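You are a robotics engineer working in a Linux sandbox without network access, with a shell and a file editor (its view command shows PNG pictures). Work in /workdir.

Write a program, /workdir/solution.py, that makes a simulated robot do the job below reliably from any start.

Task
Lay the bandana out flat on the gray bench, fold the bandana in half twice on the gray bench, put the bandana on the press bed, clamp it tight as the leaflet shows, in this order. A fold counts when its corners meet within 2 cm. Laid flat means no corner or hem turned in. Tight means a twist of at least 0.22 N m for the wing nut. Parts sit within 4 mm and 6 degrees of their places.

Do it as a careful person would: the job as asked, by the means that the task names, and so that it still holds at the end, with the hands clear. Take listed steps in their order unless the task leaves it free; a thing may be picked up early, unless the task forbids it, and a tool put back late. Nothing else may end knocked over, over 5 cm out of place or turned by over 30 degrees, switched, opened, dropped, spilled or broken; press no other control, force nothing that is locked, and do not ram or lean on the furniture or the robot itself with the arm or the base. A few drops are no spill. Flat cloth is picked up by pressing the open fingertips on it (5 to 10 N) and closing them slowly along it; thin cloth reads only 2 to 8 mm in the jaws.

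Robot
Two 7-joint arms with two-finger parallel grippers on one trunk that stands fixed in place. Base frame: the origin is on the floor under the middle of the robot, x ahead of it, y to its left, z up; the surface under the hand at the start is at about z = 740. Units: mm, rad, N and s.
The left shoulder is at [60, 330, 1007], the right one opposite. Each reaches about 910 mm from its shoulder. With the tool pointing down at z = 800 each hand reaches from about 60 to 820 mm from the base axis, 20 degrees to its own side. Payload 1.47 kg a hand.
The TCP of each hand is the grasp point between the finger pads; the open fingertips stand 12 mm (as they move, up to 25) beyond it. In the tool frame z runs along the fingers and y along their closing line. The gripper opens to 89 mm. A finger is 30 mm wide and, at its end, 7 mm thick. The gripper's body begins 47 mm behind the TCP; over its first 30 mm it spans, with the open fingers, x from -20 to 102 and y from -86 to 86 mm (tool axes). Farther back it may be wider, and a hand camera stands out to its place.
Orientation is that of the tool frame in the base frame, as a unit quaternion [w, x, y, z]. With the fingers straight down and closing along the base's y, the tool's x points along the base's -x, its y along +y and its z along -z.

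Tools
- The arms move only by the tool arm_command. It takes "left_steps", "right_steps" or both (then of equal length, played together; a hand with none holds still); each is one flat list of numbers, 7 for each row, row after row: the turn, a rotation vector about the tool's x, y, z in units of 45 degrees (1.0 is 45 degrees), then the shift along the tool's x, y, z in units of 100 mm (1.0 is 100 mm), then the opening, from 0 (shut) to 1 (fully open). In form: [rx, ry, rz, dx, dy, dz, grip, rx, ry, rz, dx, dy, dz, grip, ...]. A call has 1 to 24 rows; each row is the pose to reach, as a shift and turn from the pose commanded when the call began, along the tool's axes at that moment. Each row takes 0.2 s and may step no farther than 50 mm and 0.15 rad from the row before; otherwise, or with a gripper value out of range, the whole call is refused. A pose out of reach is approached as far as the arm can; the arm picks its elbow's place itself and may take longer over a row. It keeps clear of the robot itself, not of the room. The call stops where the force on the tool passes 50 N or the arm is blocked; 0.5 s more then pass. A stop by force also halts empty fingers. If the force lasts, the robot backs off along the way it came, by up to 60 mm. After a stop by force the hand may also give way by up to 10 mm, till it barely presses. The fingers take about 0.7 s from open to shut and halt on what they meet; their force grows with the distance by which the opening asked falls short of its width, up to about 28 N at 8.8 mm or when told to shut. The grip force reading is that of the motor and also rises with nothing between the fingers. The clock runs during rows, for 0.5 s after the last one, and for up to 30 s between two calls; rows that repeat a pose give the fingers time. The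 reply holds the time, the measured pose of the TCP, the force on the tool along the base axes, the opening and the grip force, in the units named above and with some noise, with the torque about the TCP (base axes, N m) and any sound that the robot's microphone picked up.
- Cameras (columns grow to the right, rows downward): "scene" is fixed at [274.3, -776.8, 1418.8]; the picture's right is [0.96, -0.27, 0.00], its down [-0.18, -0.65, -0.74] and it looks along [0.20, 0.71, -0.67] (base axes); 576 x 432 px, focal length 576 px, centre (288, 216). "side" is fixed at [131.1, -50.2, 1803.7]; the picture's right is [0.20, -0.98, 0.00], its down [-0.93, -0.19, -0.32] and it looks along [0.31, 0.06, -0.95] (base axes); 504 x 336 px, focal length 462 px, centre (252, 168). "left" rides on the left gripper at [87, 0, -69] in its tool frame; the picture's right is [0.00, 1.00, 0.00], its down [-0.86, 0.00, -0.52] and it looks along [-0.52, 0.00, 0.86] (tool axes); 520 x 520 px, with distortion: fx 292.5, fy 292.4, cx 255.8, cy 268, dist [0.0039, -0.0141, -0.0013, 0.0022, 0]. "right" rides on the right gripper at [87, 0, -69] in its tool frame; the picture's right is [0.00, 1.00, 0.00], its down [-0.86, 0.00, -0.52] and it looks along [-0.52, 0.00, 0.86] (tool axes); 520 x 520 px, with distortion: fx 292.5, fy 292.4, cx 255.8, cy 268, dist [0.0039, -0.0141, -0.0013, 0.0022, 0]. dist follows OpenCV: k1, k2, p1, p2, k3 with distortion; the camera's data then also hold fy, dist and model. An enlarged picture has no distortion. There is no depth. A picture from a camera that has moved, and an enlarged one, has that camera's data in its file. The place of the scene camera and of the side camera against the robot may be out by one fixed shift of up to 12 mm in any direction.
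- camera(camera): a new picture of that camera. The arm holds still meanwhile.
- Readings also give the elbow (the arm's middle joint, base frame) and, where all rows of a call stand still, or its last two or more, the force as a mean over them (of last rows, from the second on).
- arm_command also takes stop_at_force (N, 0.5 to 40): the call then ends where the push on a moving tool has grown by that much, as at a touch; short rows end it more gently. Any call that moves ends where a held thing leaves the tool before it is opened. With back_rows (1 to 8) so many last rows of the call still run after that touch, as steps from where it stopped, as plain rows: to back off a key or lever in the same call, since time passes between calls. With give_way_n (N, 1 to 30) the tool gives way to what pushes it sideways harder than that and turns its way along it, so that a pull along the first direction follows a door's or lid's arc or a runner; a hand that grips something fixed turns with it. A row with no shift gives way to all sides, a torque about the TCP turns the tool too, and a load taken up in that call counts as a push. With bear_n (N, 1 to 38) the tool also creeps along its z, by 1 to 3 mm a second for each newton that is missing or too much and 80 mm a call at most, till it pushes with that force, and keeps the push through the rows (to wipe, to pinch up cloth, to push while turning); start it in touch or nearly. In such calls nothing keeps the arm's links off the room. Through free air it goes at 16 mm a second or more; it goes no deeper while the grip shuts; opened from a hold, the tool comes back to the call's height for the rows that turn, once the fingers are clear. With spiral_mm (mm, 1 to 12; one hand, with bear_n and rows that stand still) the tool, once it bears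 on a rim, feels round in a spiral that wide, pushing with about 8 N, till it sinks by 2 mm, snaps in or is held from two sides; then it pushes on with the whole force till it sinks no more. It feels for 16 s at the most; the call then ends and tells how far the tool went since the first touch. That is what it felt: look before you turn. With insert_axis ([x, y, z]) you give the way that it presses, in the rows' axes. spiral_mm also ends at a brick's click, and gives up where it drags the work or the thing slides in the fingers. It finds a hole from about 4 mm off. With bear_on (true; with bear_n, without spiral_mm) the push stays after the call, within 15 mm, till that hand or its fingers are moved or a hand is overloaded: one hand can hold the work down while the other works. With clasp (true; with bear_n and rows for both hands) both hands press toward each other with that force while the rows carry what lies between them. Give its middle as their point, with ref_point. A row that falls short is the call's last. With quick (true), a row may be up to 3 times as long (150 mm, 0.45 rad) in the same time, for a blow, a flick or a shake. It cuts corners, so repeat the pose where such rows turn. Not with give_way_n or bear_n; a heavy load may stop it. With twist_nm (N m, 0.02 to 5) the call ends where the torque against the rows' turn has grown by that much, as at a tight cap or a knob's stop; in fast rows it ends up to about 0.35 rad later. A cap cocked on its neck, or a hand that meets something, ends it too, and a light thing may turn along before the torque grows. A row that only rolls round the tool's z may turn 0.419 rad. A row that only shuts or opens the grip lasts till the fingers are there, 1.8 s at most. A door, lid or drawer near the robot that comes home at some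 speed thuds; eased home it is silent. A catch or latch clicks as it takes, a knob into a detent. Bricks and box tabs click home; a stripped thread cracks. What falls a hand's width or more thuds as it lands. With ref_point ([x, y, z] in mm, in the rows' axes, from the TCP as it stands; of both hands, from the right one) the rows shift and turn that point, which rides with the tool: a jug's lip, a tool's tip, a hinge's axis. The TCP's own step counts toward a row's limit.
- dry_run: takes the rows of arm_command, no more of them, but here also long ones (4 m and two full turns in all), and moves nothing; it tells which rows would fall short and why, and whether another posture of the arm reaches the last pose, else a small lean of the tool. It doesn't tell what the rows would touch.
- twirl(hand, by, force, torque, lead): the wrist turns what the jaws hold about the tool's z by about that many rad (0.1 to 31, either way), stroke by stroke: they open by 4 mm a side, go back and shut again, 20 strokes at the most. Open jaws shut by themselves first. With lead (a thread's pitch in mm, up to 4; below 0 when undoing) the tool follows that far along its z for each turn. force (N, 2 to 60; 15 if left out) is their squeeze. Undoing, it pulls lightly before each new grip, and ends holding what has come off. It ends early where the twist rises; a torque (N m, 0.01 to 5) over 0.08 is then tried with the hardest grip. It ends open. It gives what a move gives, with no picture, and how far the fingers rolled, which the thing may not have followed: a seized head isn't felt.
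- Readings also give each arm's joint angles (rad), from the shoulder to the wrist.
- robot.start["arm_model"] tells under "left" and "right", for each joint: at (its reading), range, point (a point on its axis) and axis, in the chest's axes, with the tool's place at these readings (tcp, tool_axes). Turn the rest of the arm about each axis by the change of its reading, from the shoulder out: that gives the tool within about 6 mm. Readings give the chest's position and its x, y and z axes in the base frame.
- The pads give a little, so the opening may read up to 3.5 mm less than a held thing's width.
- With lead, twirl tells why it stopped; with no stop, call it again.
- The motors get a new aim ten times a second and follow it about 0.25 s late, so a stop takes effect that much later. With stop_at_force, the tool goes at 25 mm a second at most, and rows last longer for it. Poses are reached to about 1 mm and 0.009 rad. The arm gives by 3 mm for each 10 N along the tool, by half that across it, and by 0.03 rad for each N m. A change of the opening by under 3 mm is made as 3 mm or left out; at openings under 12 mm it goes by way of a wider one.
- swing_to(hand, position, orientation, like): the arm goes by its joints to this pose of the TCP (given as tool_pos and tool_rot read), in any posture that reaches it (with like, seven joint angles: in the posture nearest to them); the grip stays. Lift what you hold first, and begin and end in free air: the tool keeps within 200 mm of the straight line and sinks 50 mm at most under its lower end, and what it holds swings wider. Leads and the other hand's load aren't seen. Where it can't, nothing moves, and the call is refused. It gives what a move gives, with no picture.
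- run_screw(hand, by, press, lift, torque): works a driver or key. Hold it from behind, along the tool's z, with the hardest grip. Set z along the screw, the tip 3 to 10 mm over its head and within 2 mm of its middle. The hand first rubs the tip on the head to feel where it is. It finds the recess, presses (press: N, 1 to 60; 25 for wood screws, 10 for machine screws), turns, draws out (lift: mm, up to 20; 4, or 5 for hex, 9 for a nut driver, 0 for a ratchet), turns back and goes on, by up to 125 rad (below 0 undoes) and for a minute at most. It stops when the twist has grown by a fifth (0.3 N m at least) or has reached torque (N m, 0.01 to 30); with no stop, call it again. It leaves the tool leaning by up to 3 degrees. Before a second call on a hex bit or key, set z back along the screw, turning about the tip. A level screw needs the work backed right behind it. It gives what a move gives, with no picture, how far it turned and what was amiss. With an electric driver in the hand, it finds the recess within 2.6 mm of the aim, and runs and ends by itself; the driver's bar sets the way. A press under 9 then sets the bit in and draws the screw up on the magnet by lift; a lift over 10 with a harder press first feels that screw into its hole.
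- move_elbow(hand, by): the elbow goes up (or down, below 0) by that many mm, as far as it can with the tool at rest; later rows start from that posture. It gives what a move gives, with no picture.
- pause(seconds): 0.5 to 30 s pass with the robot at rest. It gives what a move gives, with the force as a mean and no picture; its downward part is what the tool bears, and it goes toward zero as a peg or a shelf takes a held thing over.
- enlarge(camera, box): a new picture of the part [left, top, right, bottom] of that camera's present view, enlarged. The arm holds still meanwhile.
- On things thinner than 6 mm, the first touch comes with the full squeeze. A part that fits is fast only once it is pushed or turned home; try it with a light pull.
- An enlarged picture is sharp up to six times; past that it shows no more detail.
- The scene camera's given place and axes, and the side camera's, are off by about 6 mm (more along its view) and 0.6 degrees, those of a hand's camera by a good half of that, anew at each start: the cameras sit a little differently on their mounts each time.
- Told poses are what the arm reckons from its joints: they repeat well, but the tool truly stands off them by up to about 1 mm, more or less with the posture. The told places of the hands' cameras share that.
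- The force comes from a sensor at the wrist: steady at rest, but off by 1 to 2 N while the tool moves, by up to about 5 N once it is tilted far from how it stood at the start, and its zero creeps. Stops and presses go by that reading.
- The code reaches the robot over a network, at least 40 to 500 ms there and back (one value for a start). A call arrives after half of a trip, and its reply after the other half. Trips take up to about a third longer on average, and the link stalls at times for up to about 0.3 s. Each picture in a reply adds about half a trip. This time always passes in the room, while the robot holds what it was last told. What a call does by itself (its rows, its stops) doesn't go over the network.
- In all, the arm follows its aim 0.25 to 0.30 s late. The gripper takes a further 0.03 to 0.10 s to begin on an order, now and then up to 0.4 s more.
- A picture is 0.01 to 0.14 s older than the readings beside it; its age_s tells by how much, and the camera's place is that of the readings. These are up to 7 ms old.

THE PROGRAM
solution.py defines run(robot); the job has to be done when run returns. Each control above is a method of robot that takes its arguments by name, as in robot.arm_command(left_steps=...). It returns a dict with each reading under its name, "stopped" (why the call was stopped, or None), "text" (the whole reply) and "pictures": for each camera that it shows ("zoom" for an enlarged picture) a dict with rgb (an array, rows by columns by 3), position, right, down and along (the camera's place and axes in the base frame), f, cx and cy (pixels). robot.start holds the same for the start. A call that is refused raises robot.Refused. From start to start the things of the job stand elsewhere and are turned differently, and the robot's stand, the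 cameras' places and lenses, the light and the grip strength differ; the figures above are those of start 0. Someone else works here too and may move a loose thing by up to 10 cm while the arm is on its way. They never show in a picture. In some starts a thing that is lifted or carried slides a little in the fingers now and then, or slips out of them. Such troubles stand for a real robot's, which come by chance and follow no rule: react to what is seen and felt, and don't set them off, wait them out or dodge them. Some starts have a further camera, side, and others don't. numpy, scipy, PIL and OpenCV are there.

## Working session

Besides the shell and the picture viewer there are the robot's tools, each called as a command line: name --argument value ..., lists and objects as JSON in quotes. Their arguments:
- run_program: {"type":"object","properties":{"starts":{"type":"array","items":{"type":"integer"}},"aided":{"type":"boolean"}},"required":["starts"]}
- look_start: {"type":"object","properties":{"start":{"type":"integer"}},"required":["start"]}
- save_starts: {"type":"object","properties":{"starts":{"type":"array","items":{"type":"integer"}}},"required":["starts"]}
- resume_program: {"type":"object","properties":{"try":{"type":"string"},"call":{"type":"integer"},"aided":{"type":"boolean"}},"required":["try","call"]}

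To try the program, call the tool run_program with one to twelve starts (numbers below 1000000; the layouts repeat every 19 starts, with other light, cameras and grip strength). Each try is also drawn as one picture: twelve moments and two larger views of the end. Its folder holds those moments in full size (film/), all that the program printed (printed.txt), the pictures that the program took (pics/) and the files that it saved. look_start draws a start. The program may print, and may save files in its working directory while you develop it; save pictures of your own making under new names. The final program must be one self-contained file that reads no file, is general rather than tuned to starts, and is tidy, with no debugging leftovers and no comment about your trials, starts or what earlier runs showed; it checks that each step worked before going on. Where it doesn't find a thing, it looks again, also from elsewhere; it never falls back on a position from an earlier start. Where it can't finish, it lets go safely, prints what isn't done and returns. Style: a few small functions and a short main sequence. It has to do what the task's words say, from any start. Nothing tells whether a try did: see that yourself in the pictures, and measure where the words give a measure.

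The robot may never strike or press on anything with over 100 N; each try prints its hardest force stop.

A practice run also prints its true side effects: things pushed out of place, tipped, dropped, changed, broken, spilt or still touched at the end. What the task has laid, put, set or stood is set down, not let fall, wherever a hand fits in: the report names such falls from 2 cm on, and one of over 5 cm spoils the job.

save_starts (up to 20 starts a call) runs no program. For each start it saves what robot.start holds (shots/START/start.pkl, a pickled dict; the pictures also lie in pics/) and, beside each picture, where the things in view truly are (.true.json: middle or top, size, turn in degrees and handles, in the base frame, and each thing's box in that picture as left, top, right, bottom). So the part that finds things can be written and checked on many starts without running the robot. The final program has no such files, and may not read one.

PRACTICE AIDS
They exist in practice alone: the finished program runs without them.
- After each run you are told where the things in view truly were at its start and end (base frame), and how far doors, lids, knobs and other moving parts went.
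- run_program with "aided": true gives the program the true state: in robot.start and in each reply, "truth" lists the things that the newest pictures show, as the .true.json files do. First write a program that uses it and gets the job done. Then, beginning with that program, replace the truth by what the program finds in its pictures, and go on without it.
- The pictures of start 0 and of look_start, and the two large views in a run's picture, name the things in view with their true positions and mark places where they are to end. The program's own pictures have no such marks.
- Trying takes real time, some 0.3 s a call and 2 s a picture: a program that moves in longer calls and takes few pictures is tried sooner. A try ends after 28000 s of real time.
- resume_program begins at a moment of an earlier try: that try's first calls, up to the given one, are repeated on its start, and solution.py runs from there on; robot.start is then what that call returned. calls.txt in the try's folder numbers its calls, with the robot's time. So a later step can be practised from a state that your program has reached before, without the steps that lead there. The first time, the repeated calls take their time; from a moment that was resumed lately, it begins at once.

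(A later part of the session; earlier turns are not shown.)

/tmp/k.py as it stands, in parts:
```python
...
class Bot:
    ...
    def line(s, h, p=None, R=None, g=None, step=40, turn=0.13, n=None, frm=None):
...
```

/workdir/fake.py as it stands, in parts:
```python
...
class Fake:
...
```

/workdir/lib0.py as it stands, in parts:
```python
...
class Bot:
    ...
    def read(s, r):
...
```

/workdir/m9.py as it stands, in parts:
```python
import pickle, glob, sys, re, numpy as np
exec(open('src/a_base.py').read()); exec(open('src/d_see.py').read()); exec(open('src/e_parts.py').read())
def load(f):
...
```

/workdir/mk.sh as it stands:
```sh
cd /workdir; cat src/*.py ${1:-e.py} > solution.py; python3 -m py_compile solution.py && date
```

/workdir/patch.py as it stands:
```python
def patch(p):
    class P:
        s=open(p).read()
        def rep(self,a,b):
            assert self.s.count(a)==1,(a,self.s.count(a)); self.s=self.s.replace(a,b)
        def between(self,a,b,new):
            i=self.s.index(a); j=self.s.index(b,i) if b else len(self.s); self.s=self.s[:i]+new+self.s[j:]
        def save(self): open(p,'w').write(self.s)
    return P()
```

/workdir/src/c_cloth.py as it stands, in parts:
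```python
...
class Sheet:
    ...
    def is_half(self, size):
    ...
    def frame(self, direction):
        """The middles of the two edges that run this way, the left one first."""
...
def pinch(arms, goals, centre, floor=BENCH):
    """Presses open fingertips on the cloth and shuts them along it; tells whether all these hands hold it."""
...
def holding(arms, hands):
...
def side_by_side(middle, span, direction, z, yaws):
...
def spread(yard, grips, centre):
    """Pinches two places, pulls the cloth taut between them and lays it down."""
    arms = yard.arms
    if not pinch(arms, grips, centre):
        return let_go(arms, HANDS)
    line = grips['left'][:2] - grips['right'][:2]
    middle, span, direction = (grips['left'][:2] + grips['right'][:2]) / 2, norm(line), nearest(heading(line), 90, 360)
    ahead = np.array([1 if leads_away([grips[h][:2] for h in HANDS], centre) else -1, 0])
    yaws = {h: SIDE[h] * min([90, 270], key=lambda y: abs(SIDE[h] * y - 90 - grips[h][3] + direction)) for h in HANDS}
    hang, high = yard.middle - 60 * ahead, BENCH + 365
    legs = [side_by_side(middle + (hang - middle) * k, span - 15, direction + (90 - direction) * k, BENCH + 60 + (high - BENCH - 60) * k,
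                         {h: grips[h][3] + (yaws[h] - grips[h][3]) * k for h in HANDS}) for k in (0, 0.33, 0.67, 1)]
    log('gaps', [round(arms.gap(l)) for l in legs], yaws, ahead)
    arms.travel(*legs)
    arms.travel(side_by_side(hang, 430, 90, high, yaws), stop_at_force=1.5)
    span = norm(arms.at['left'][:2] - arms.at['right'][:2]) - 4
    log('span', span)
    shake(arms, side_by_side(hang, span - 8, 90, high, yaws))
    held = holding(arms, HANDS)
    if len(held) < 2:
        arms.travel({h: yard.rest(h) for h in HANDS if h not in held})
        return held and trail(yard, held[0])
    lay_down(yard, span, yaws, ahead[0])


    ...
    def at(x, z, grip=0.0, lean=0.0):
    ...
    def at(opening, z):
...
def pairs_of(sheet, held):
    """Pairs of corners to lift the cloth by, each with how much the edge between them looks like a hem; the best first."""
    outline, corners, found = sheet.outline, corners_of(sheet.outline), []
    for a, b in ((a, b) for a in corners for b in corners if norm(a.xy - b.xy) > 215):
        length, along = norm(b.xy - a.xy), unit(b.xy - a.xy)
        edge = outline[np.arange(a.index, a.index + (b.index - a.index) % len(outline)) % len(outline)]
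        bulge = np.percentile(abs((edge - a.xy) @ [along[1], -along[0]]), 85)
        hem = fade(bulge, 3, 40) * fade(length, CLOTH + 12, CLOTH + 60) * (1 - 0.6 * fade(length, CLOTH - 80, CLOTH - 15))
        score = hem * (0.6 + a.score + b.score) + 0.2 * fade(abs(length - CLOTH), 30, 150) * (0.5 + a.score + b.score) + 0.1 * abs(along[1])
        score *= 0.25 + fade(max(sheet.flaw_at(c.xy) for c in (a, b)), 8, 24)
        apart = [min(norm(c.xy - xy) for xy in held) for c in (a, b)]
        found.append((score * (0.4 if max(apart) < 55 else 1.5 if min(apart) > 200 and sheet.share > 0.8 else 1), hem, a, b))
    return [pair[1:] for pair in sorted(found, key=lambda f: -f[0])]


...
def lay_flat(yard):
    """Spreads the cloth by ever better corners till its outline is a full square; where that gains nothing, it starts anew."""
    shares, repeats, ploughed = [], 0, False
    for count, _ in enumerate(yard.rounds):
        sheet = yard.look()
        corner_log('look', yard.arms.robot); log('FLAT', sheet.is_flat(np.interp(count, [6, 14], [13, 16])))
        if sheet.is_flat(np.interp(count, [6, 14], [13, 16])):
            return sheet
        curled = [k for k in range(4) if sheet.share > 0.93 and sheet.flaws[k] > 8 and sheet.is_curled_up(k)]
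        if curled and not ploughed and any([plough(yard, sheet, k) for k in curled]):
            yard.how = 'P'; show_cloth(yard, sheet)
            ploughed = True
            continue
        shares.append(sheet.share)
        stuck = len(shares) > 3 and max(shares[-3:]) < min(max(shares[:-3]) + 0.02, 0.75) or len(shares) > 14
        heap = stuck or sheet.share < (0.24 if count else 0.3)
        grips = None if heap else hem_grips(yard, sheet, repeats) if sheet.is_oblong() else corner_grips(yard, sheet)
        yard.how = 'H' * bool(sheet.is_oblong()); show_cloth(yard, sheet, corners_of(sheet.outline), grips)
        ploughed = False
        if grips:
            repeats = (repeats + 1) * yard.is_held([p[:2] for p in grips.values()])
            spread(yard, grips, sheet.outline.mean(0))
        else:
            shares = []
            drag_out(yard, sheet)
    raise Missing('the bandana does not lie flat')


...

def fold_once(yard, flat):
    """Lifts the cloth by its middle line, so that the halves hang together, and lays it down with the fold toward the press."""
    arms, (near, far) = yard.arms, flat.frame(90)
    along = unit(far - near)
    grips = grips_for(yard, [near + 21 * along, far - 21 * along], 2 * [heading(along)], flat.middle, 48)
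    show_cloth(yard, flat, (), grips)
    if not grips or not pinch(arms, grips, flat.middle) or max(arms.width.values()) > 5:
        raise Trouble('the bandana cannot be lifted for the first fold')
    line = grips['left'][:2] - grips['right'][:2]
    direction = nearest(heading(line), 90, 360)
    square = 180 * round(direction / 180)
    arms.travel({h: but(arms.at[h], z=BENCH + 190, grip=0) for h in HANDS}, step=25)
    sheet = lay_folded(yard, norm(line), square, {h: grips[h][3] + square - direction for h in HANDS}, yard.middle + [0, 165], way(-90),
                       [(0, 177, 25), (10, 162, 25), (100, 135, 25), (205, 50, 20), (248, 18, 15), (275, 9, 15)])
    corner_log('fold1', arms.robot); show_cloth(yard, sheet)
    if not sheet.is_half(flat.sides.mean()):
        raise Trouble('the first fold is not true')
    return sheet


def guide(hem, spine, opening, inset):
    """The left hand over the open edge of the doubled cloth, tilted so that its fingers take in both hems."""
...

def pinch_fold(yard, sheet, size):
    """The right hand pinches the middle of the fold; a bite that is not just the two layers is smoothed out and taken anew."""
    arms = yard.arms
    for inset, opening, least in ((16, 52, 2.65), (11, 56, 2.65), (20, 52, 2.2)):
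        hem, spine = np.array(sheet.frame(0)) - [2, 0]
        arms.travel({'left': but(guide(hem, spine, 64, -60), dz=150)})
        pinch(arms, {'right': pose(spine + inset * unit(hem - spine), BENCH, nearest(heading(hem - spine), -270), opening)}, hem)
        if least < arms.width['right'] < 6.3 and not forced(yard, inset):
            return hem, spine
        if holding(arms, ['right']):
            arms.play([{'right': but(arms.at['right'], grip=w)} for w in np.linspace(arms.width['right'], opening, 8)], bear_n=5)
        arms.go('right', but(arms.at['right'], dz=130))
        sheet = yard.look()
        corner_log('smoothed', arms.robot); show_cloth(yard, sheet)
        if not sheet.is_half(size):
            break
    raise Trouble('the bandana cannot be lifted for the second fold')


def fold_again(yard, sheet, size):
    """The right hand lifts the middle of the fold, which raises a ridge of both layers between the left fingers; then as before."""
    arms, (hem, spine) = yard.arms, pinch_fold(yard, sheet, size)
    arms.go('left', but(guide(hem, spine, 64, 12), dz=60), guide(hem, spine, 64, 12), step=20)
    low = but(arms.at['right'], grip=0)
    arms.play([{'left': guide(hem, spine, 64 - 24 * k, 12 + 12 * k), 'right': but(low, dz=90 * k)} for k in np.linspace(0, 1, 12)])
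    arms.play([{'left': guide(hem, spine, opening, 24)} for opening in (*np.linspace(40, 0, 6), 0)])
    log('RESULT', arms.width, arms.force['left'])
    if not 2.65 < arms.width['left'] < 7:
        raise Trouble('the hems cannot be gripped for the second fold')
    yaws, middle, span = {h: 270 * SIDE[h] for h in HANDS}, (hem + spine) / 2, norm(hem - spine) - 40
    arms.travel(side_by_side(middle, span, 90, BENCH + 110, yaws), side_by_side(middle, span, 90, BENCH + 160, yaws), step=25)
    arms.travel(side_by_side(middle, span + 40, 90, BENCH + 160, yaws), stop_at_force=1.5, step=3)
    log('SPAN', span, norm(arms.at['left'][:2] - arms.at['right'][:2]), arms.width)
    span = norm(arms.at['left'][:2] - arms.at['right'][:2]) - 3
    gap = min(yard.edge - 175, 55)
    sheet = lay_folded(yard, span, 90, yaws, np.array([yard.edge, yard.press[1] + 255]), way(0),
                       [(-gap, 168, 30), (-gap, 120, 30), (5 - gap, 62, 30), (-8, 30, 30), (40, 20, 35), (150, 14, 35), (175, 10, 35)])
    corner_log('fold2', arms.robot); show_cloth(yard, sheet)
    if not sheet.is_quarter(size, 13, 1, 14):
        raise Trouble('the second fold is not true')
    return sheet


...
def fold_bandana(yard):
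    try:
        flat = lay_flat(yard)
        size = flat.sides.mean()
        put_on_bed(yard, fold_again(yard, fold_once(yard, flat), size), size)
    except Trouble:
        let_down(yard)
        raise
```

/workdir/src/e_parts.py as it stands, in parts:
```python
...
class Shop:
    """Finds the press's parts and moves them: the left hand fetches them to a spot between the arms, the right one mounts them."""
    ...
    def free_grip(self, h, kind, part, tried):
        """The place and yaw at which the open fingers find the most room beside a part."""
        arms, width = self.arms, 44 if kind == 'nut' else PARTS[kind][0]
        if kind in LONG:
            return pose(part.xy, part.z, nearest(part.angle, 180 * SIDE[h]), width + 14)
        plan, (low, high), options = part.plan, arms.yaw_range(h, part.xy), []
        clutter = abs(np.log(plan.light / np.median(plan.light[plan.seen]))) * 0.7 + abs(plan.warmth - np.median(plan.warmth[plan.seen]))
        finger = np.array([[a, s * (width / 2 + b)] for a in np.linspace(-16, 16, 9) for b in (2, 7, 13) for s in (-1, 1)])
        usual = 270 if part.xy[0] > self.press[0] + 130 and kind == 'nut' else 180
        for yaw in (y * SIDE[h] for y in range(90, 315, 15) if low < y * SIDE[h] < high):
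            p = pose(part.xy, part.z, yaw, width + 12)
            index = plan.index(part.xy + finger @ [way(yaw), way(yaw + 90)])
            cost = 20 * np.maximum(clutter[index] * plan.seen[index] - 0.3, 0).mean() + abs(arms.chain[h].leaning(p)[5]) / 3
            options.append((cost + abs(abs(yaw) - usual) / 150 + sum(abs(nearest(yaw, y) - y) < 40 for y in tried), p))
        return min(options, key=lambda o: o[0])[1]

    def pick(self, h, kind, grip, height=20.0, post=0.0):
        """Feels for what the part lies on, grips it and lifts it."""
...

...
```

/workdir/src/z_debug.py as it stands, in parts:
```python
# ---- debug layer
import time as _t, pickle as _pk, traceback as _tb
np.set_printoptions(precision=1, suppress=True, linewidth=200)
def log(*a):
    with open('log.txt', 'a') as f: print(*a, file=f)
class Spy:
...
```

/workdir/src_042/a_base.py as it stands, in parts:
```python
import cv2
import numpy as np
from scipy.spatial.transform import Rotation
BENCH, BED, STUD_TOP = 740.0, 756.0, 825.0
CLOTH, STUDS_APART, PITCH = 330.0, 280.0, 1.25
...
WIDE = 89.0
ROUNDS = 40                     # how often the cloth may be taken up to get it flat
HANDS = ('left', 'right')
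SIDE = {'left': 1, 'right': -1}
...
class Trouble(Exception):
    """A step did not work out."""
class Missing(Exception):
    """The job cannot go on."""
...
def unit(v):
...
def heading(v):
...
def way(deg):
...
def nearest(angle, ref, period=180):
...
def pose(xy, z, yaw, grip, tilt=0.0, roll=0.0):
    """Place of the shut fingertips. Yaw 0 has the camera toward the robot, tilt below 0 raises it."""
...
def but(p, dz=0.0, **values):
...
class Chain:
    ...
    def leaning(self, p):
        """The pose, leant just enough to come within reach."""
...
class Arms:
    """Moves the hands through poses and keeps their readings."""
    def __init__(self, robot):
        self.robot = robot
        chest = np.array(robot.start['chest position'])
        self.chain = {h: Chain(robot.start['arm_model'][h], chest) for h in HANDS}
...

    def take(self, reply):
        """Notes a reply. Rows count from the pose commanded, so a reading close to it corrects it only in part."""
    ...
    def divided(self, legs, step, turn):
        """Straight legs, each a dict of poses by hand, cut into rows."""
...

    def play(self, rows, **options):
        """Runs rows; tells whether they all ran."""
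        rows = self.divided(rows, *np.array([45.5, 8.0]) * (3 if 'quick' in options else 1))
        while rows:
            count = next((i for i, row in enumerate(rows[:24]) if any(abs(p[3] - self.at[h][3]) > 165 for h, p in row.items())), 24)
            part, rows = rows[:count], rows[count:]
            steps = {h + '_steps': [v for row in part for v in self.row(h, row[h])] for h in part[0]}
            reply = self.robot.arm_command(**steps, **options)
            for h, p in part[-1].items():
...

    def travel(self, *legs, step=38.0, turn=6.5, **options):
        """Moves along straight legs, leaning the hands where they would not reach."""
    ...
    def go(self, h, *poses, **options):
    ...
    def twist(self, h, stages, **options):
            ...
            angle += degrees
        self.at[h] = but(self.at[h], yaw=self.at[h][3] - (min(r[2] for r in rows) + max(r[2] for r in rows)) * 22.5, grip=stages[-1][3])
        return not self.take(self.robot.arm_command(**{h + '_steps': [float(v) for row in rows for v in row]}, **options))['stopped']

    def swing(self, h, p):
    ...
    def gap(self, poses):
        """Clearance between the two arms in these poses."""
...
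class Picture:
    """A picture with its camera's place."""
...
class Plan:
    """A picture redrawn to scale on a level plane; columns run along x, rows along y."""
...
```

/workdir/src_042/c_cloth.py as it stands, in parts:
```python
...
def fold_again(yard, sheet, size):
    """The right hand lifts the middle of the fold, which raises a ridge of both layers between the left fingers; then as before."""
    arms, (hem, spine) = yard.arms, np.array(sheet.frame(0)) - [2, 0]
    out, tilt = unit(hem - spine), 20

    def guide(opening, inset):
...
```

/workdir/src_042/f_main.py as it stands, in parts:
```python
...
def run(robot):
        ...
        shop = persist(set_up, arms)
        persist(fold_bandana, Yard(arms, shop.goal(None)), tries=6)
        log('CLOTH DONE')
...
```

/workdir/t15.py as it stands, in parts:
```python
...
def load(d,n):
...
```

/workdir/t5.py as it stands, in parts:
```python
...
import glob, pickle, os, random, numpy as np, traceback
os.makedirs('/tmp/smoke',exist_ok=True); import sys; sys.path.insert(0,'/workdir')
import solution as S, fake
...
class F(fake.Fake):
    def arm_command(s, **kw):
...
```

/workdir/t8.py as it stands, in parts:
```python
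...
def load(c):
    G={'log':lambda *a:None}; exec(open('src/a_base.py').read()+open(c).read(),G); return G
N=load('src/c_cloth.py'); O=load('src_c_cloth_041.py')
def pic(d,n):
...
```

```bash
cd /workdir; cp -r src src_043; cat > /tmp/ed1.py <<'EOF'
import sys; sys.path.insert(0,'/workdir')
from patch import patch
f=patch('src/a_base.py')
f.rep("import cv2\nimport numpy", "import time\n\nimport cv2\nimport numpy")
f.rep("ROUNDS = 40                     # how often the cloth may be taken up to get it flat\n",
      "ROUNDS = 100                    # how often the cloth may be taken up to get it flat\nTIME_LIMIT = 9000               # seconds of real time\n")
f.rep("        self.robot = robot\n        chest", "        self.robot, self.deadline = robot, time.time() + TIME_LIMIT\n        chest")
f.rep('''    def play(self, rows, **options):
        """Runs rows; tells whether they all ran."""
        rows = self.divided(rows, *np.array([45.5, 8.0]) * (3 if 'quick' in options else 1))
        while rows:
''','''    def command(self, **arguments):
        if time.time() > self.deadline:
            self.deadline = np.inf
            raise Missing('the time is up')
        try:
            return self.robot.arm_command(**arguments)
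        except self.robot.Refused as refusal:
            raise Trouble(refusal)

    def play(self, rows, **options):
        """Runs rows; tells whether they all ran."""
        while rows:
            rows = self.divided(rows, *np.array([45.5, 8.0]) * (3 if 'quick' in options else 1))
''')
f.rep("reply = self.robot.arm_command(**steps, **options)", "reply = self.command(**steps, **options)")
f.rep('''        self.at[h] = but(self.at[h], yaw=self.at[h][3] - (min(r[2] for r in rows) + max(r[2] for r in rows)) * 22.5, grip=stages[-1][3])
        return not self.take(self.robot.arm_command(**{h + '_steps': [float(v) for row in rows for v in row]}, **options))['stopped']
''','''        reply = self.command(**{h + '_steps': [float(v) for row in rows for v in row]}, **options)
        self.at[h] = but(self.at[h], yaw=self.at[h][3] - (min(r[2] for r in rows) + max(r[2] for r in rows)) * 22.5, grip=stages[-1][3])
        return not self.take(reply)['stopped']
''')
f.save()
f=patch('src/c_cloth.py')
f.between("def pinch_fold(", "def fold_again(", '''def pinch_fold(arms, hem, spine):
    """The right hand pinches the middle of the fold; a bite that is not just the two layers is smoothed out again."""
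    arms.travel({'left': but(guide(hem, spine, 64, -60), dz=150)})
    pinch(arms, {'right': pose(spine + 16 * unit(hem - spine), BENCH, nearest(heading(hem - spine), -270), 52)}, hem)
    if not 2.25 < arms.width['right'] < 6.5:
        if holding(arms, ['right']):
            arms.play([{'right': but(arms.at['right'], grip=w)} for w in np.linspace(arms.width['right'], 52, 8)], bear_n=5)
        arms.go('right', but(arms.at['right'], dz=130))
        raise Trouble('the bandana cannot be lifted for the second fold')


''')
f.rep("    arms, (hem, spine) = yard.arms, pinch_fold(yard, sheet, size)\n", "    arms, (hem, spine) = yard.arms, np.array(sheet.frame(0)) - [2, 0]\n    pinch_fold(arms, hem, spine)\n")
f.rep('''    yaws = {h: SIDE[h] * min([90, 270], key=lambda y: abs(SIDE[h] * y - 90 - grips[h][3] + direction)) for h in HANDS}
    hang, high = yard.middle - 60 * ahead, BENCH + 365
''','''    hang, high = yard.middle - 60 * ahead, BENCH + 365
    choices = sorted(({'left': a, 'right': -b} for a in (90, 270) for b in (90, 270)),
                     key=lambda choice: sum(abs(choice[h] - 90 - grips[h][3] + direction) for h in HANDS))
    yaws = next((choice for choice in choices if arms.gap(side_by_side(hang, span - 15, 90, high, choice)) > -15), choices[0])
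''')
f.rep("or len(shares) > 14", "or len(shares) > 24")
f.rep("        found.append((score * (0.4 if max(apart) < 55 else 1.5 if min(apart) > 200 and sheet.share > 0.8 else 1), hem, a, b))\n",
"""        if max(apart) < 55:
            score *= 0.4 if sheet.share > 0.65 else 0.12
        elif min(apart) > 200 and sheet.share > 0.8:
            score *= 1.5
        found.append((score, hem, a, b))
""")
f.rep("size = flat.sides.mean()\n", "size = max(flat.sides.mean(), CLOTH)\n")
f.rep("def fold_once(yard, flat):", "def fold_once(yard, flat, size):")
f.rep("sheet.is_half(flat.sides.mean())", "sheet.is_half(size)")
f.rep("fold_once(yard, flat), size)", "fold_once(yard, flat, size), size)")
f.save()
f=patch('src/f_main.py')
f.rep("tries=6)", "tries=14)")
f.save()
EOF
python3 /tmp/ed1.py; grep -n "PICK\|RECOVER\|CLOSER left nut\|TILE nut" runs/043_start114/log.txt | tail -60 | cut -c1-170; python3 mont.py v/a.png 4 400 runs/043_start114/p299.png runs/043_start114/p344.png 2>&1 | tail -1; ls runs/043_start114 | head -30
```

```text
219:PICK right plate floor 751.7 [400.7 -73.5 752.9 -90.    0.    0.1   0. ] 14.0 [-0.3 -0.3  0.6]
253:PICK left puck floor 748.2 [318.6 211.4 749.  104.9   0.   -0.    0. ] 37.2 [ 0.1 -0.1  0. ]
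265:PICK right puck floor 740.3 [ 399.7  -73.2  740.5 -180.    -0.    -0.     0. ] 37.5 [ 0.3 -0.1  0.1]
298:PICK left bar floor 748.5 [425.6 416.8 751.4 185.4  -0.   -0.1   0. ] 28.0 [0.6 0.1 0.6]
313:PICK right bar floor 740.2 [ 399.8  -71.8  743.2 -180.1    0.     0.1    0. ] 28.0 [ 0.1 -0.2  1. ]
346:PICK left washer floor 747.9 [597.6 234.4 761.6 170.  -48.    0.    0. ] 23.2 [0.4 0.6 2.2]
383:PICK left washer floor 747.9 [537.4 229.  761.3 168.  -48.1   0.    0. ] 23.2 [0.2 0.8 1.6]
412:TILE nut [-130.  650.] 0.52 [244.5 288.1] 270
417:CLOSER left nut 0.64 [244.5 288.5] off 0.3 270 0 0.955
423:PICK left nut floor 748.6 [246.4 288.  754.4 164.8   9.6   0.4   0. ] 0.0 [ 1.2 -0.2  6.7]
424:RECOVER the nut is not in the hand left [246.4 288.  754.4 164.8   9.6   0.4   0. ] 0.0
428:TILE nut [-130.   621.4] 0.53 [243.2 285.8] 288
433:CLOSER left nut 0.58 [242.9 286.2] off 0.5 288 0 0.955
439:PICK left nut floor 748.3 [244.2 286.2 754.6 165.   10.1   0.4   0. ] 0.0 [0.7 0.3 1.8]
440:RECOVER the nut is not in the hand left [244.2 286.2 754.6 165.   10.1   0.4   0. ] 0.0
444:TILE nut [-130.   618.7] 0.58 [238.9 281.8] 288
449:CLOSER left nut 0.56 [238.2 281.2] off 0.9 288 0 0.955
455:PICK left nut floor 748.1 [241.5 278.2 755.5 165.    9.7   0.1   0. ] 0.0 [-0.1 -0.1  1. ]
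456:RECOVER the nut is not in the hand left [241.5 278.2 755.5 165.    9.7   0.1   0. ] 0.0
460:TILE nut [-130.   610.8] 0.59 [237. 277.] 288
465:CLOSER left nut 0.55 [236.3 276.7] off 0.7 288 0 0.955
471:PICK left nut floor 752.7 [236.4 276.7 755.5 210.1   6.9  -7.3   0. ] 0.0 [0.2 1.  2.2]
472:RECOVER the nut is not in the hand left [236.4 276.7 755.5 210.1   6.9  -7.3   0. ] 0.0
476:TILE nut [-130.   609.3] 0.60 [233.2 279.3] 306
481:CLOSER left nut 0.56 [232.6 279.3] off 0.7 306 0 0.955
487:PICK left nut floor 747.8 [234.1 279.4 754.7 165.   11.8  -0.4   0. ] 0.0 [1.3 1.4 6.9]
488:RECOVER the nut is not in the hand left [234.1 279.4 754.7 165.   11.8  -0.4   0. ] 0.0
492:TILE nut [-130.  612.] 0.60 [233.2 277. ] 288
497:CLOSER left nut 0.55 [231.9 277.7] off 1.5 288 0 0.955
503:PICK left nut floor 753.2 [232.1 277.8 756.5 210.    8.2  -8.8   0. ] 0.0 [0.3 0.7 0. ]
504:RECOVER the nut is not in the hand left [232.1 277.8 756.5 210.    8.2  -8.8   0. ] 0.0
508:TILE nut [-130.   610.4] 0.58 [233.2 276.6] 288
513:CLOSER left nut 0.55 [232.2 277.6] off 1.4 288 0 0.955
519:PICK left nut floor 748.1 [233.7 277.2 754.5 165.   12.2  -0.5   0. ] 0.0 [0.7 0.1 6.3]
520:RECOVER the nut is not in the hand left [233.7 277.2 754.5 165.   12.2  -0.5   0. ] 0.0
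524:TILE nut [-130.   609.5] 0.59 [232. 277.] 288
529:CLOSER left nut 0.55 [231.3 277.3] off 0.7 288 0 0.955
535:PICK left nut floor 753.3 [231.3 277.5 755.7 210.    8.1  -8.8   0. ] 0.0 [0.6 0.1 0. ]
536:RECOVER the nut is not in the hand left [231.3 277.5 755.7 210.    8.1  -8.8   0. ] 0.0
540:TILE nut [-130.   609.9] 0.58 [232.  276.8] 288
545:CLOSER left nut 0.54 [231.3 277.4] off 0.9 288 0 0.955
551:PICK left nut floor 747.8 [231.4 277.6 752.6 165.   12.1  -0.4   0. ] 11.2 [-0.2  0.8  3.6]
560:CLOSER left nut 0.62 [400.8 -66.8] off 5.8 78 0 1.005
566:PICK left nut floor 740.1 [399.  -77.7 749.2  77.8  -0.3   0.2   0. ] 18.8 [-3.3  2.2 14.4]
581:TILE nut [-30. 260.] 0.56 [400.7 -66.9] 126
586:CLOSER left nut 0.57 [400.7 -65.9] off 1.0 126 3 0.955
591:PICK left nut floor 740.1 [400.7 -65.6 740.5 120.    0.    0.    0. ] 38.5 [0.3 0.5 0.5]
595:RECOVER a hand was stopped on its way left [399.5 -73.3 757.8 280.2   0.    0.2   0. ] 3.2
610:PICK right nut floor 739.9 [395.7 -57.2 740.8 -78.    0.    0.    0. ] 16.0 [-0.5 -0.1  0.5]
631:TILE nut [230. 650.] 0.74 [663.9 260. ] 330
636:CLOSER left nut 0.61 [663.2 260.7] off 0.9 330 0 1.005
642:PICK left nut floor 740.3 [663.3 260.7 741.2 270.1  -0.    0.1   0. ] 20.0 [0.2 0.  0.2]
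649:CLOSER left nut 0.51 [404.8 -68.5] off 6.7 318 0 0.955
654:PICK left nut floor 740.0 [416.7 -75.3 748.8 138.1  -0.3  -0.7   0. ] 17.5 [ 3.3  2.6 12.7]
668:TILE nut [-30. 260.] 0.41 [438.9 -23.8] 66
673:CLOSER left nut 0.64 [437.9 -24.1] off 1.1 72 0 0.955
678:PICK left nut floor 740.3 [437.9 -24.1 740.9 180.    0.   -0.    0. ] 20.5 [0.  0.3 0.3]
685:CLOSER left nut 0.57 [398.8 -73.2] off 0.9 306 0 1.005
690:PICK left nut floor 740.1 [404.1 -80.4 740.7 126.   -0.    0.    0. ] 38.0 [-0.1  0.5  0.2]
707:PICK right nut floor 739.7 [ 403.7  -61.3  741.  -186.    -0.    -0.     0. ] 16.0 [ 0.  -0.7  0.5]
calls.txt
film
film.png
log.txt
p004.pkl
p004.png
p007.pkl
p007.png
p010.pkl
p010.png
p013.pkl
p013.png
p016.pkl
p016.png
p019.pkl
p019.png
p020.pkl
p020.png
p022.pkl
p022.png
p025.pkl
p025.png
p028.pkl
p028.png
p034.pkl
p034.png
p035.pkl
p035.png
p047.pkl
p047.png
```

```bash
cd /workdir; sed -n 408,426p runs/043_start114/log.txt | cut -c1-200; cat > /tmp/v.py <<'EOF'
import sys; sys.path.insert(0,'/workdir')
import pickle, cv2, numpy as np, solution as S
ims=[]
for n,xy in ((299,(244.5,288.5)),(344,(231.9,277.7))):
    d=pickle.load(open(f'runs/043_start114/p{n}.pkl','rb'))[0]; d['rgb']=cv2.imread(f'runs/043_start114/p{n}.png')[...,::-1].copy()
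    pl=S.Plan(S.Picture(d),xy,38,752,3)
    ims.append(cv2.resize(np.uint8(pl.rgb.clip(0,255))[...,::-1],(456,456)))
d=pickle.load(open(f'runs/043_start114/p296.pkl','rb'))[0]; d['rgb']=cv2.imread(f'runs/043_start114/p296.png')[...,::-1].copy()
pl=S.Plan(S.Picture(d),(300,300),114,748,2); ims.append(np.uint8(pl.rgb.clip(0,255))[...,::-1])
cv2.imwrite('v/a.png',np.hstack(ims))
EOF
ls runs/043_start114/p29*.png runs/043_start114/p30*.png; python3 /tmp/v.py
```

```text
294 arm_c 618.6 1144s {'stop_at_force': 10} r[433.9, -334.2, 833.2] F[-0.6, 0.3, 1.5] T-0.01 w0.0 q[-0.1  0.4 -1.6] e1303 stopped in row 16 (right hand): the force on the tool changed by as much as wa
FELT bar 808.3001000298088 808.2001000298089
295 arm_c 622.7 1151s  l[230.9, 317.4, 982.9] F[0.4, 0.4, 0.7] T0.01 w39.5 q[-1.5  0.   0.1] e1084 r[390.0, -593.5, 924.2] F[-0.4, 0.3, 0.1] T0.0 w40.0 q[-0.1 -0.1 -2.2] e1304 
296 pic l
TILE nut [-130.  650.] 0.52 [244.5 288.1] 270
297 pic l
CHECK 0.45
298 arm_c 634.4 1176s  l[244.3, 201.5, 843.6] F[-0.1, 0.4, 0.7] T0.03 w39.5 q[-1.   0.9  1.5] e1183 
299 pic l
CLOSER left nut 0.64 [244.5 288.5] off 0.3 270 0 0.955
FLIPPED
TRUTH wing nut [([244.0, 289.0, 748.0], 0.0, 90), ([663.0, 260.0, 748.0], 60.0, 90)]
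300 arm_c 642.4 1193s  l[248.4, 287.2, 796.6] F[0.5, 0.3, 0.3] T0.05 w55.5 q[-0.5  0.4 -0.2] e1283 
301 arm_c 645.4 1197s {'stop_at_force': 3.0} l[248.6, 286.9, 772.4] F[0.6, 1.1, 0.7] T0.06 w55.5 q[-0.4  0.4 -0.2] e1294 stopped in row 12 (left hand): the force on the tool changed by as much as was 
302 arm_c 647.7 1203s  l[250.4, 287.1, 779.1] F[1.2, -0.2, 6.7] T0.05 w0.0 q[-0.5  0.4 -0.2] e1291 
PICK left nut floor 748.6 [246.4 288.  754.4 164.8   9.6   0.4   0. ] 0.0 [ 1.2 -0.2  6.7]
RECOVER the nut is not in the hand left [246.4 288.  754.4 164.8   9.6   0.4   0. ] 0.0
303 arm_c 650.0 1207s  l[248.5, 288.0, 816.6] F[0.3, 0.5, 0.2] T0.04 w12.0 q[-0.6  0.4 -0.2] e1271 
304 arm_c 653.1 1213s  l[231.8, 290.0, 982.8] F[0.1, 0.5, 0.9] T0.0 w40.0 q[-1.5  0.2 -0.1] e1082 
runs/043_start114/p290.png
runs/043_start114/p292.png
runs/043_start114/p296.png
runs/043_start114/p297.png
runs/043_start114/p299.png
runs/043_start114/p305.png
runs/043_start114/p306.png
runs/043_start114/p308.png
```

View /workdir/v/a.png

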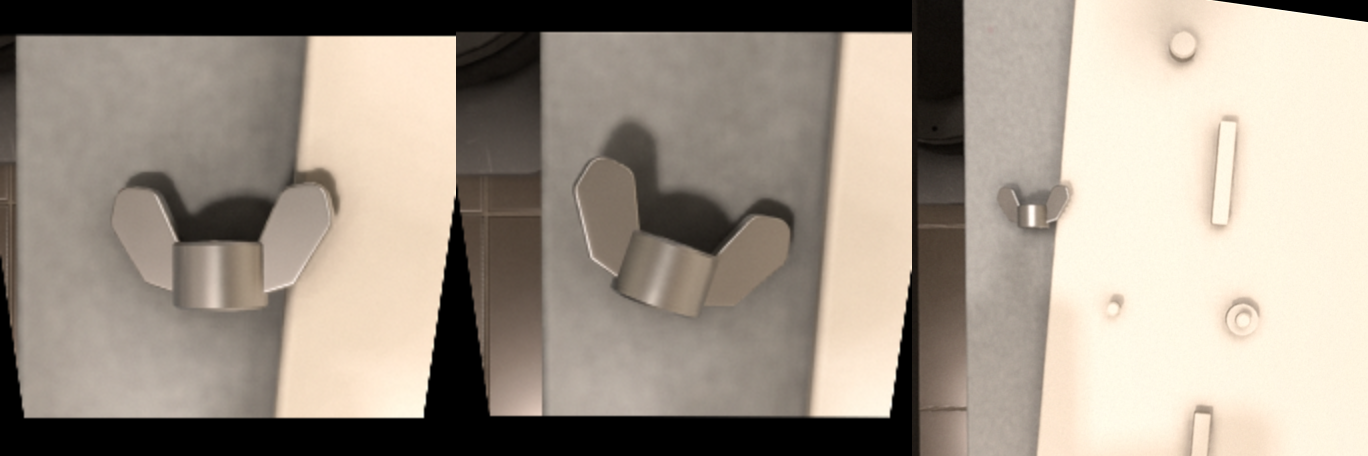

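```bash
cd /workdir; cat > /tmp/ed2.py <<'EOF'
import sys; sys.path.insert(0,'/workdir')
from patch import patch
f=patch('src/e_parts.py')
f.between("        clutter = abs(np.log(plan.light", "    def pick(", '''        light = np.log(plan.light / np.median(plan.light[plan.seen]))
        clutter = 20 * np.maximum(0.7 * abs(light) + abs(plan.warmth - np.median(plan.warmth[plan.seen])) - 0.3, 0)
        if kind == 'nut':       # the pale board stands higher than the bench; what is dark does not hinder
            clutter = np.where(light > 0.25, 20, clutter / 8)
        finger = np.array([[a, s * (width / 2 + b)] for a in np.linspace(-16, 16, 9) for b in (2, 7, 13) for s in (-1, 1)])
        usual = 270 if part.xy[0] > self.press[0] + 130 and kind == 'nut' else 180
        for yaw in (y * SIDE[h] for y in range(90, 315, 15) if low < y * SIDE[h] < high):
            for shift in (0, -8, 8) if kind == 'nut' else (0,):
                p = pose(part.xy + shift * way(yaw), part.z, yaw, width + 12)
                index = plan.index(p[:2] + finger @ [way(yaw), way(yaw + 90)])
                cost = (clutter * plan.seen)[index].mean() + abs(arms.chain[h].leaning(p)[5]) / 3 + abs(shift) / 16
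                options.append((cost + abs(abs(yaw) - usual) / 150 + sum(abs(nearest(yaw, y) - y) < 40 for y in tried), p))
        return min(options, key=lambda o: o[0])[1]

''')
f.save()
EOF
python3 /tmp/ed2.py; echo "def job(robot): real_run(robot)" > e.py; ./mk.sh; mkdir -p /tmp/old; cat src_043/*.py e.py > /tmp/old/oldsol.py
cat > /tmp/v2.py <<'EOF'
import sys; sys.path[:0]=['/workdir','/tmp/old']
import pickle, cv2, numpy as np, solution as S, oldsol as O, glob, re, os, fake
os.chdir('/tmp/smoke')
rob=fake.Fake(0); rob.start.setdefault('arm_model',S.MODEL)
class P: pass
ims=[]
for d0 in sorted(glob.glob('/workdir/runs/04[23]_start*')):
    L=open(d0+'/log.txt').read().split('\n'); seen=0
    for i,l in enumerate(L):
        m=re.match(r'CLOSER left nut ([\d.]+) \[\s*([-\d.]+)\s+([-\d.]+)\s*\]',l)
        if m and float(m[3])>120 and L[i-1].endswith('pic l'):
            n=int(L[i-1].split()[0]); xy=np.array([float(m[2]),float(m[3])])
            d=pickle.load(open(f'{d0}/p{n:03d}.pkl','rb'))[0]; d['rgb']=cv2.imread(f'{d0}/p{n:03d}.png')[...,::-1].copy()
            res=[]
            for M in (O,S):
                part=P(); part.plan=M.Plan(M.Picture(d),xy,38,752,3); part.xy=xy; part.z=752
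                shop=M.Shop(M.Arms(rob),np.array([433.,-335])); g=shop.free_grip('left','nut',part,[]); g2=shop.free_grip('left','nut',part,[g[3]])
                res.append((int(g[3]),np.round(g[:2]-xy).tolist(),int(g2[3]),np.round(g2[:2]-xy).tolist()))
            if res[0][:2]!=res[1][:2]:
                print(d0[-12:],n,xy,*res)
                im=np.ascontiguousarray(np.uint8(part.plan.rgb.clip(0,255))[...,::-1])
                for r,c in zip(res,((0,0,255),(0,255,0))):
                    for s in (-1,1):
                        c0=np.array(r[1])+s*28*S.way(r[0]+90); cv2.line(im,*[tuple(np.int32((c0+k*15*S.way(r[0])+38)*3).tolist()) for k in (-1,1)],c,2)
                ims.append(im)
            else: print('same',end=' ')
while len(ims)%6: ims.append(0*ims[0])
cv2.imwrite('/workdir/v/a.png',np.vstack([np.hstack(ims[i:i+6]) for i in range(0,len(ims),6)]))
EOF
python3 /tmp/v2.py
```

```text
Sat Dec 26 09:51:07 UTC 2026
same same same same 042_start100 483 [634.  418.3] (270, [0.0, 0.0], 225, [0.0, 0.0]) (180, [8.0, 0.0], 180, [8.0, 0.0])
same same 042_start103 448 [349.1 535.1] (180, [0.0, 0.0], 135, [0.0, 0.0]) (165, [-8.0, 2.0], 165, [-8.0, 2.0])
same same same same same same same same same same same same 042_start107 371 [356.4 491.8] (180, [0.0, 0.0], 225, [0.0, 0.0]) (270, [0.0, 0.0], 270, [0.0, 0.0])
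same 042_start108 354 [363.6 460.6] (180, [0.0, 0.0], 135, [0.0, 0.0]) (165, [-8.0, 2.0], 165, [-8.0, 2.0])
042_start108 364 [351.  464.9] (180, [0.0, 0.0], 135, [0.0, 0.0]) (165, [0.0, 0.0], 165, [0.0, 0.0])
same 042_start110 641 [286.5 329.3] (180, [0.0, 0.0], 225, [0.0, 0.0]) (180, [-8.0, 0.0], 180, [-8.0, 0.0])
same 042_start111 429 [253.1 374. ] (195, [0.0, 0.0], 195, [0.0, 0.0]) (195, [-8.0, -2.0], 195, [-8.0, -2.0])
same 043_start101 309 [239.3 371.4] (195, [0.0, 0.0], 195, [0.0, 0.0]) (195, [-8.0, -2.0], 195, [-8.0, -2.0])
same 043_start103 277 [349.2 535.2] (180, [0.0, 0.0], 135, [0.0, 0.0]) (165, [-8.0, 2.0], 165, [-8.0, 2.0])
same same same same 043_start109 263 [294.8 312.3] (180, [0.0, 0.0], 225, [0.0, 0.0]) (150, [0.0, 0.0], 255, [0.0, 0.0])
same 043_start112 278 [414.8 499.8] (180, [0.0, 0.0], 225, [0.0, 0.0]) (135, [0.0, 0.0], 255, [0.0, 0.0])
same 043_start114 299 [244.5 288.5] (165, [0.0, 0.0], 165, [0.0, 0.0]) (180, [-8.0, 0.0], 180, [-8.0, 0.0])
043_start114 308 [242.9 286.2] (165, [0.0, 0.0], 165, [0.0, 0.0]) (180, [-8.0, 0.0], 180, [-8.0, 0.0])
043_start114 317 [238.2 281.2] (165, [0.0, 0.0], 165, [0.0, 0.0]) (165, [-8.0, 2.0], 165, [-8.0, 2.0])
043_start114 326 [236.3 276.7] (165, [0.0, 0.0], 165, [0.0, 0.0]) (165, [-8.0, 2.0], 165, [-8.0, 2.0])
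043_start114 335 [232.6 279.3] (165, [0.0, 0.0], 165, [0.0, 0.0]) (165, [-8.0, 2.0], 165, [-8.0, 2.0])
same same 043_start114 362 [231.3 277.3] (165, [0.0, 0.0], 165, [0.0, 0.0]) (165, [-8.0, 2.0], 165, [-8.0, 2.0])
same same 043_start116 279 [290.6 385.9] (180, [0.0, 0.0], 225, [0.0, 0.0]) (180, [-8.0, 0.0], 180, [-8.0, 0.0])
043_start116 405 [678.4 574.9] (270, [0.0, 0.0], 225, [0.0, 0.0]) (225, [0.0, 0.0], 180, [0.0, 0.0])
same same 
```

View /workdir/v/a.png

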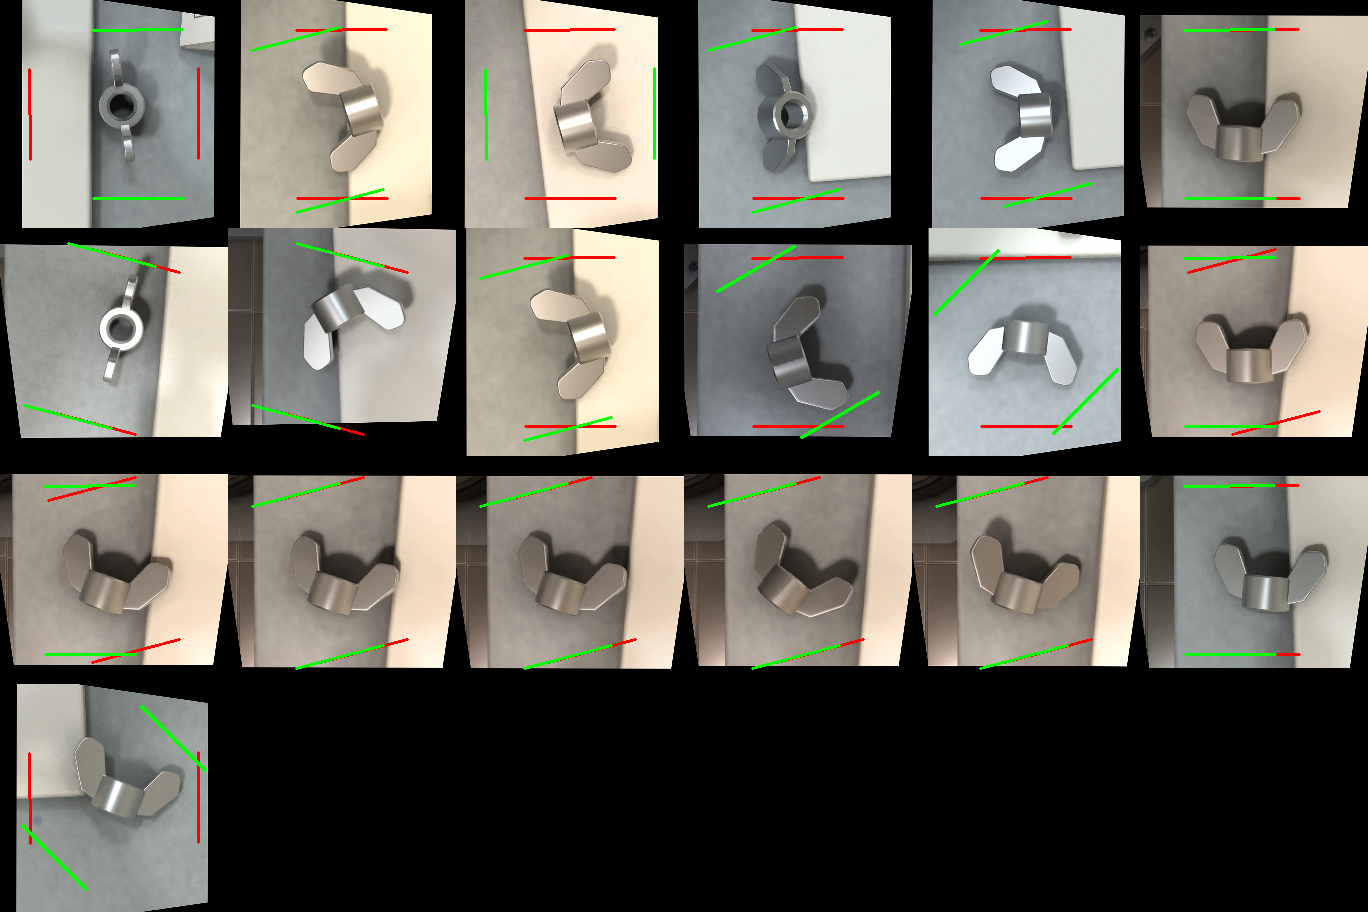

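```bash
cd /workdir; cat > /tmp/ed3.py <<'EOF'
import sys; sys.path.insert(0,'/workdir')
from patch import patch
f=patch('src/e_parts.py')
f.rep('''        if kind == 'nut':       # the pale board stands higher than the bench; what is dark does not hinder
''','''        wary = kind == 'nut' and len(tried) % 3
        if wary:
''')
f.rep("(0, -8, 8) if kind == 'nut' else (0,)", "(0, -8, 8) if wary else (0,)")
f.rep('''"""The place and yaw at which the open fingers find the most room beside a part."""''', '''"""The place and yaw at which the open fingers find the most room; after missing a nut they keep off the pale, raised board."""''')
f.save()
EOF
python3 /tmp/ed3.py; ./mk.sh; sed -i 's/^S.forced=.*$//' t5.py; python3 t5.py 2>&1 | tail -20; grep -n "log(\|show_cloth\|yard.how" src/[a-f]*.py | grep -v "np.log(" | cut -c1-140; python3 -c "import pyflakes" 
```

```text
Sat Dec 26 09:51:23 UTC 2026
410
0 flat ok
0 f2 trouble the second fold is not true
0 down ok
0 bed ok
0 all trouble the first fold is not true
1 flat ok
1 f2 trouble the second fold is not true
1 down ok
1 bed ok
1 all trouble the first fold is not true
2 flat ok
2 f2 trouble the second fold is not true
2 down ok
2 bed ok
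2 all trouble the first fold is not true
src/a_base.py:33:            log('TROUBLE', trouble)
src/c_cloth.py:62:        log('free', self.edge, self.near, self.far, self.press)
src/c_cloth.py:162:        log('SHEET box %.0f %.0f area %.3f' % (self.length, self.width, self.share), 'short', self.short.round(), 'sides'
src/c_cloth.py:238:        log('PINCH', attempt, [(round(p[6]), arms.width[h], arms.at[h][4:6].round().tolist()) for h, p in goals.items()])
src/c_cloth.py:334:    log('gaps', [round(arms.gap(l)) for l in legs], yaws, ahead)
src/c_cloth.py:338:    log('span', span)
src/c_cloth.py:362:    log('LAID', False, sign, round(span))
src/c_cloth.py:376:    log('STROKE', h, 'touch %.1f' % z, arms.at[h], arms.width[h], arms.force[h])
src/c_cloth.py:442:    log('HEMS', flaws, [(round(c, 1), [np.int32(p[:2]).tolist() for p in g.values()]) for c, g in options])
src/c_cloth.py:451:        corner_log('look', yard.arms.robot); log('FLAT', sheet.is_flat(np.interp(count, [6, 14], [13, 16])))
src/c_cloth.py:456:            yard.how = 'P'; show_cloth(yard, sheet)
src/c_cloth.py:463:        yard.how = 'H' * bool(sheet.is_oblong()); show_cloth(yard, sheet, corners_of(sheet.outline), grips)
src/c_cloth.py:481:    log('held', arms.width)
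src/c_cloth.py:495:    show_cloth(yard, flat, (), grips)
src/c_cloth.py:504:    corner_log('fold1', arms.robot); show_cloth(yard, sheet)
src/c_cloth.py:535:    log('RESULT', arms.width, arms.force['left'])
src/c_cloth.py:541:    log('SPAN', span, norm(arms.at['left'][:2] - arms.at['right'][:2]), arms.width)
src/c_cloth.py:546:    corner_log('fold2', arms.robot); show_cloth(yard, sheet)
src/c_cloth.py:559:    log('BITE', arms.width['right'])
src/c_cloth.py:574:        corner_log('bed', yard.arms.robot); show_cloth(yard, sheet); log('OFFSET', sheet.middle - yard.press, sheet.angle
src/e_parts.py:74:            log('CLOSER', h, kind, '%.2f' % match.score, match.xy, 'off %.1f' % norm(match.xy - xy), match.angle, [s is ma
src/e_parts.py:79:                log('REMATCH', match.shape is STANDING, '%.2f' % match.score)
src/e_parts.py:92:                log('CALIBRATED', h, xy, self.arms.lens_shift[h])
src/e_parts.py:102:        log('HEIGHT', size, self.arms.lens_shift['left'])
src/e_parts.py:131:            log('TILE', kind, rel, '%.2f' % match.score, match.xy, match.angle)
src/e_parts.py:136:            log('CHECK', '%.2f' % check.score)
src/e_parts.py:183:        log('PICK', h, kind, 'floor %.1f' % floor, arms.at[h], arms.width[h], arms.force[h])
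src/e_parts.py:257:        log('STUDS', self.studs)
src/e_parts.py:270:        log('FELT', kind, top, self.arms.at['right'][2])
src/e_parts.py:298:                log('NOT SITTING')
src/e_parts.py:302:                log('RECOVER', trouble, self.busy, self.arms.at[self.busy], self.arms.width[self.busy])
src/e_parts.py:325:        log('PECK', kind, k, stuck, arms.at[h][:2] - aim[:2], '%.1f' % (arms.at[h][2] - shop.under - top), arms.force[h] 
src/e_parts.py:332:            log('SEAT', kind, '%.1f %.1f' % (seat, arms.at[h][2] - shop.under), arms.force[h], arms.torque[h], arms.width
src/e_parts.py:362:    log('SOFT', h, opening, arms.width[h], arms.reply[h + '_finger_force'])
src/e_parts.py:389:    log('AIM', '%.2f %.2f' % (ring.score, pin.score), ring.xy - held, pin.xy - stud, ring.size, arms.at['left'])
src/e_parts.py:402:            log('STOPPED', k, arms.at['right'], arms.force['right'], arms.torque['right'].round(3).tolist(), arms.width['
src/e_parts.py:426:    log('NUT touch', met, arms.at['right'], shop.under, arms.force['right'])
src/e_parts.py:432:    log('NUT first', arms.at['right'], arms.force['right'], arms.torque['right'], arms.reply['stopped'])
src/f_main.py:22:        log('CLOTH DONE')Traceback (most recent call last):
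  File "<string>", line 1, in <module>
    import pyflakes
ModuleNotFoundError: No module named 'pyflakes'
```

```bash
cd /workdir; for r in 036 037 038 039 040 041 042 043; do python3 - <<EOF
import glob,os,re,time
ds=glob.glob('runs/${r}_start*')
rows=[]
for d in ds:
    try: L=open(d+'/log.txt').read()
    except: continue
    t=re.findall(r' ([\d.]+) (\d+)s ',L)
    if t: rows.append((int(t[-1][1]),float(t[-1][0]),os.path.getmtime(d+'/log.txt'),os.path.getmtime(d+'/film.png') if os.path.exists(d+'/film.png') else 0, os.path.getmtime(d)))
if rows:
    f=lambda x:time.strftime('%H:%M:%S',time.gmtime(x))
    print('$r',len(rows),'max real',max(r[0] for r in rows),'robot',max(r[1] for r in rows),'log',f(min(r[2] for r in rows)),f(max(r[2] for r in rows)),'film',f(min(r[3] for r in rows)),f(max(r[3] for r in rows)))
EOF
done; ls -la --time-style=full-iso src_042/ | head
```

```text
036 12 max real 2398 robot 400.3 log 00:48:42 00:56:04 film 00:00:00 00:00:00
037 12 max real 2894 robot 494.0 log 01:55:37 01:57:50 film 00:00:00 00:00:00
038 1 max real 91 robot 308.9 log 02:37:29 02:37:29 film 00:00:00 00:00:00
039 1 max real 589 robot 384.2 log 02:53:52 02:53:52 film 00:00:00 00:00:00
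040 12 max real 6996 robot 1739.2 log 03:36:47 05:03:55 film 00:00:00 00:00:00
041 12 max real 2049 robot 421.9 log 06:03:54 06:09:17 film 00:00:00 00:00:00
042 12 max real 7191 robot 2107.8 log 07:09:45 08:28:15 film 00:00:00 00:00:00
043 12 max real 3138 robot 1410.7 log 09:21:13 09:42:41 film 00:00:00 00:00:00
total 104
drwxr-xr-x  2 agent agent  4096 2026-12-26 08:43:12.652085863 +0000 .
drwxr-xr-x 11 agent agent  4096 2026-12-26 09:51:23.168832539 +0000 ..
-rw-r--r--  1 agent agent 15619 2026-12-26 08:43:12.651007322 +0000 a_base.py
-rw-r--r--  1 agent agent 33465 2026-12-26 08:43:12.652085863 +0000 c_cloth.py
-rw-r--r--  1 agent agent  3896 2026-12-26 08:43:12.651076212 +0000 d_see.py
-rw-r--r--  1 agent agent 25257 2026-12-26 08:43:12.651106212 +0000 e_parts.py
-rw-r--r--  1 agent agent  1129 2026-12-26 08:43:12.652241823 +0000 f_main.py
-rw-r--r--  1 agent agent  6972 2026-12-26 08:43:12.651140102 +0000 z_debug.py
```

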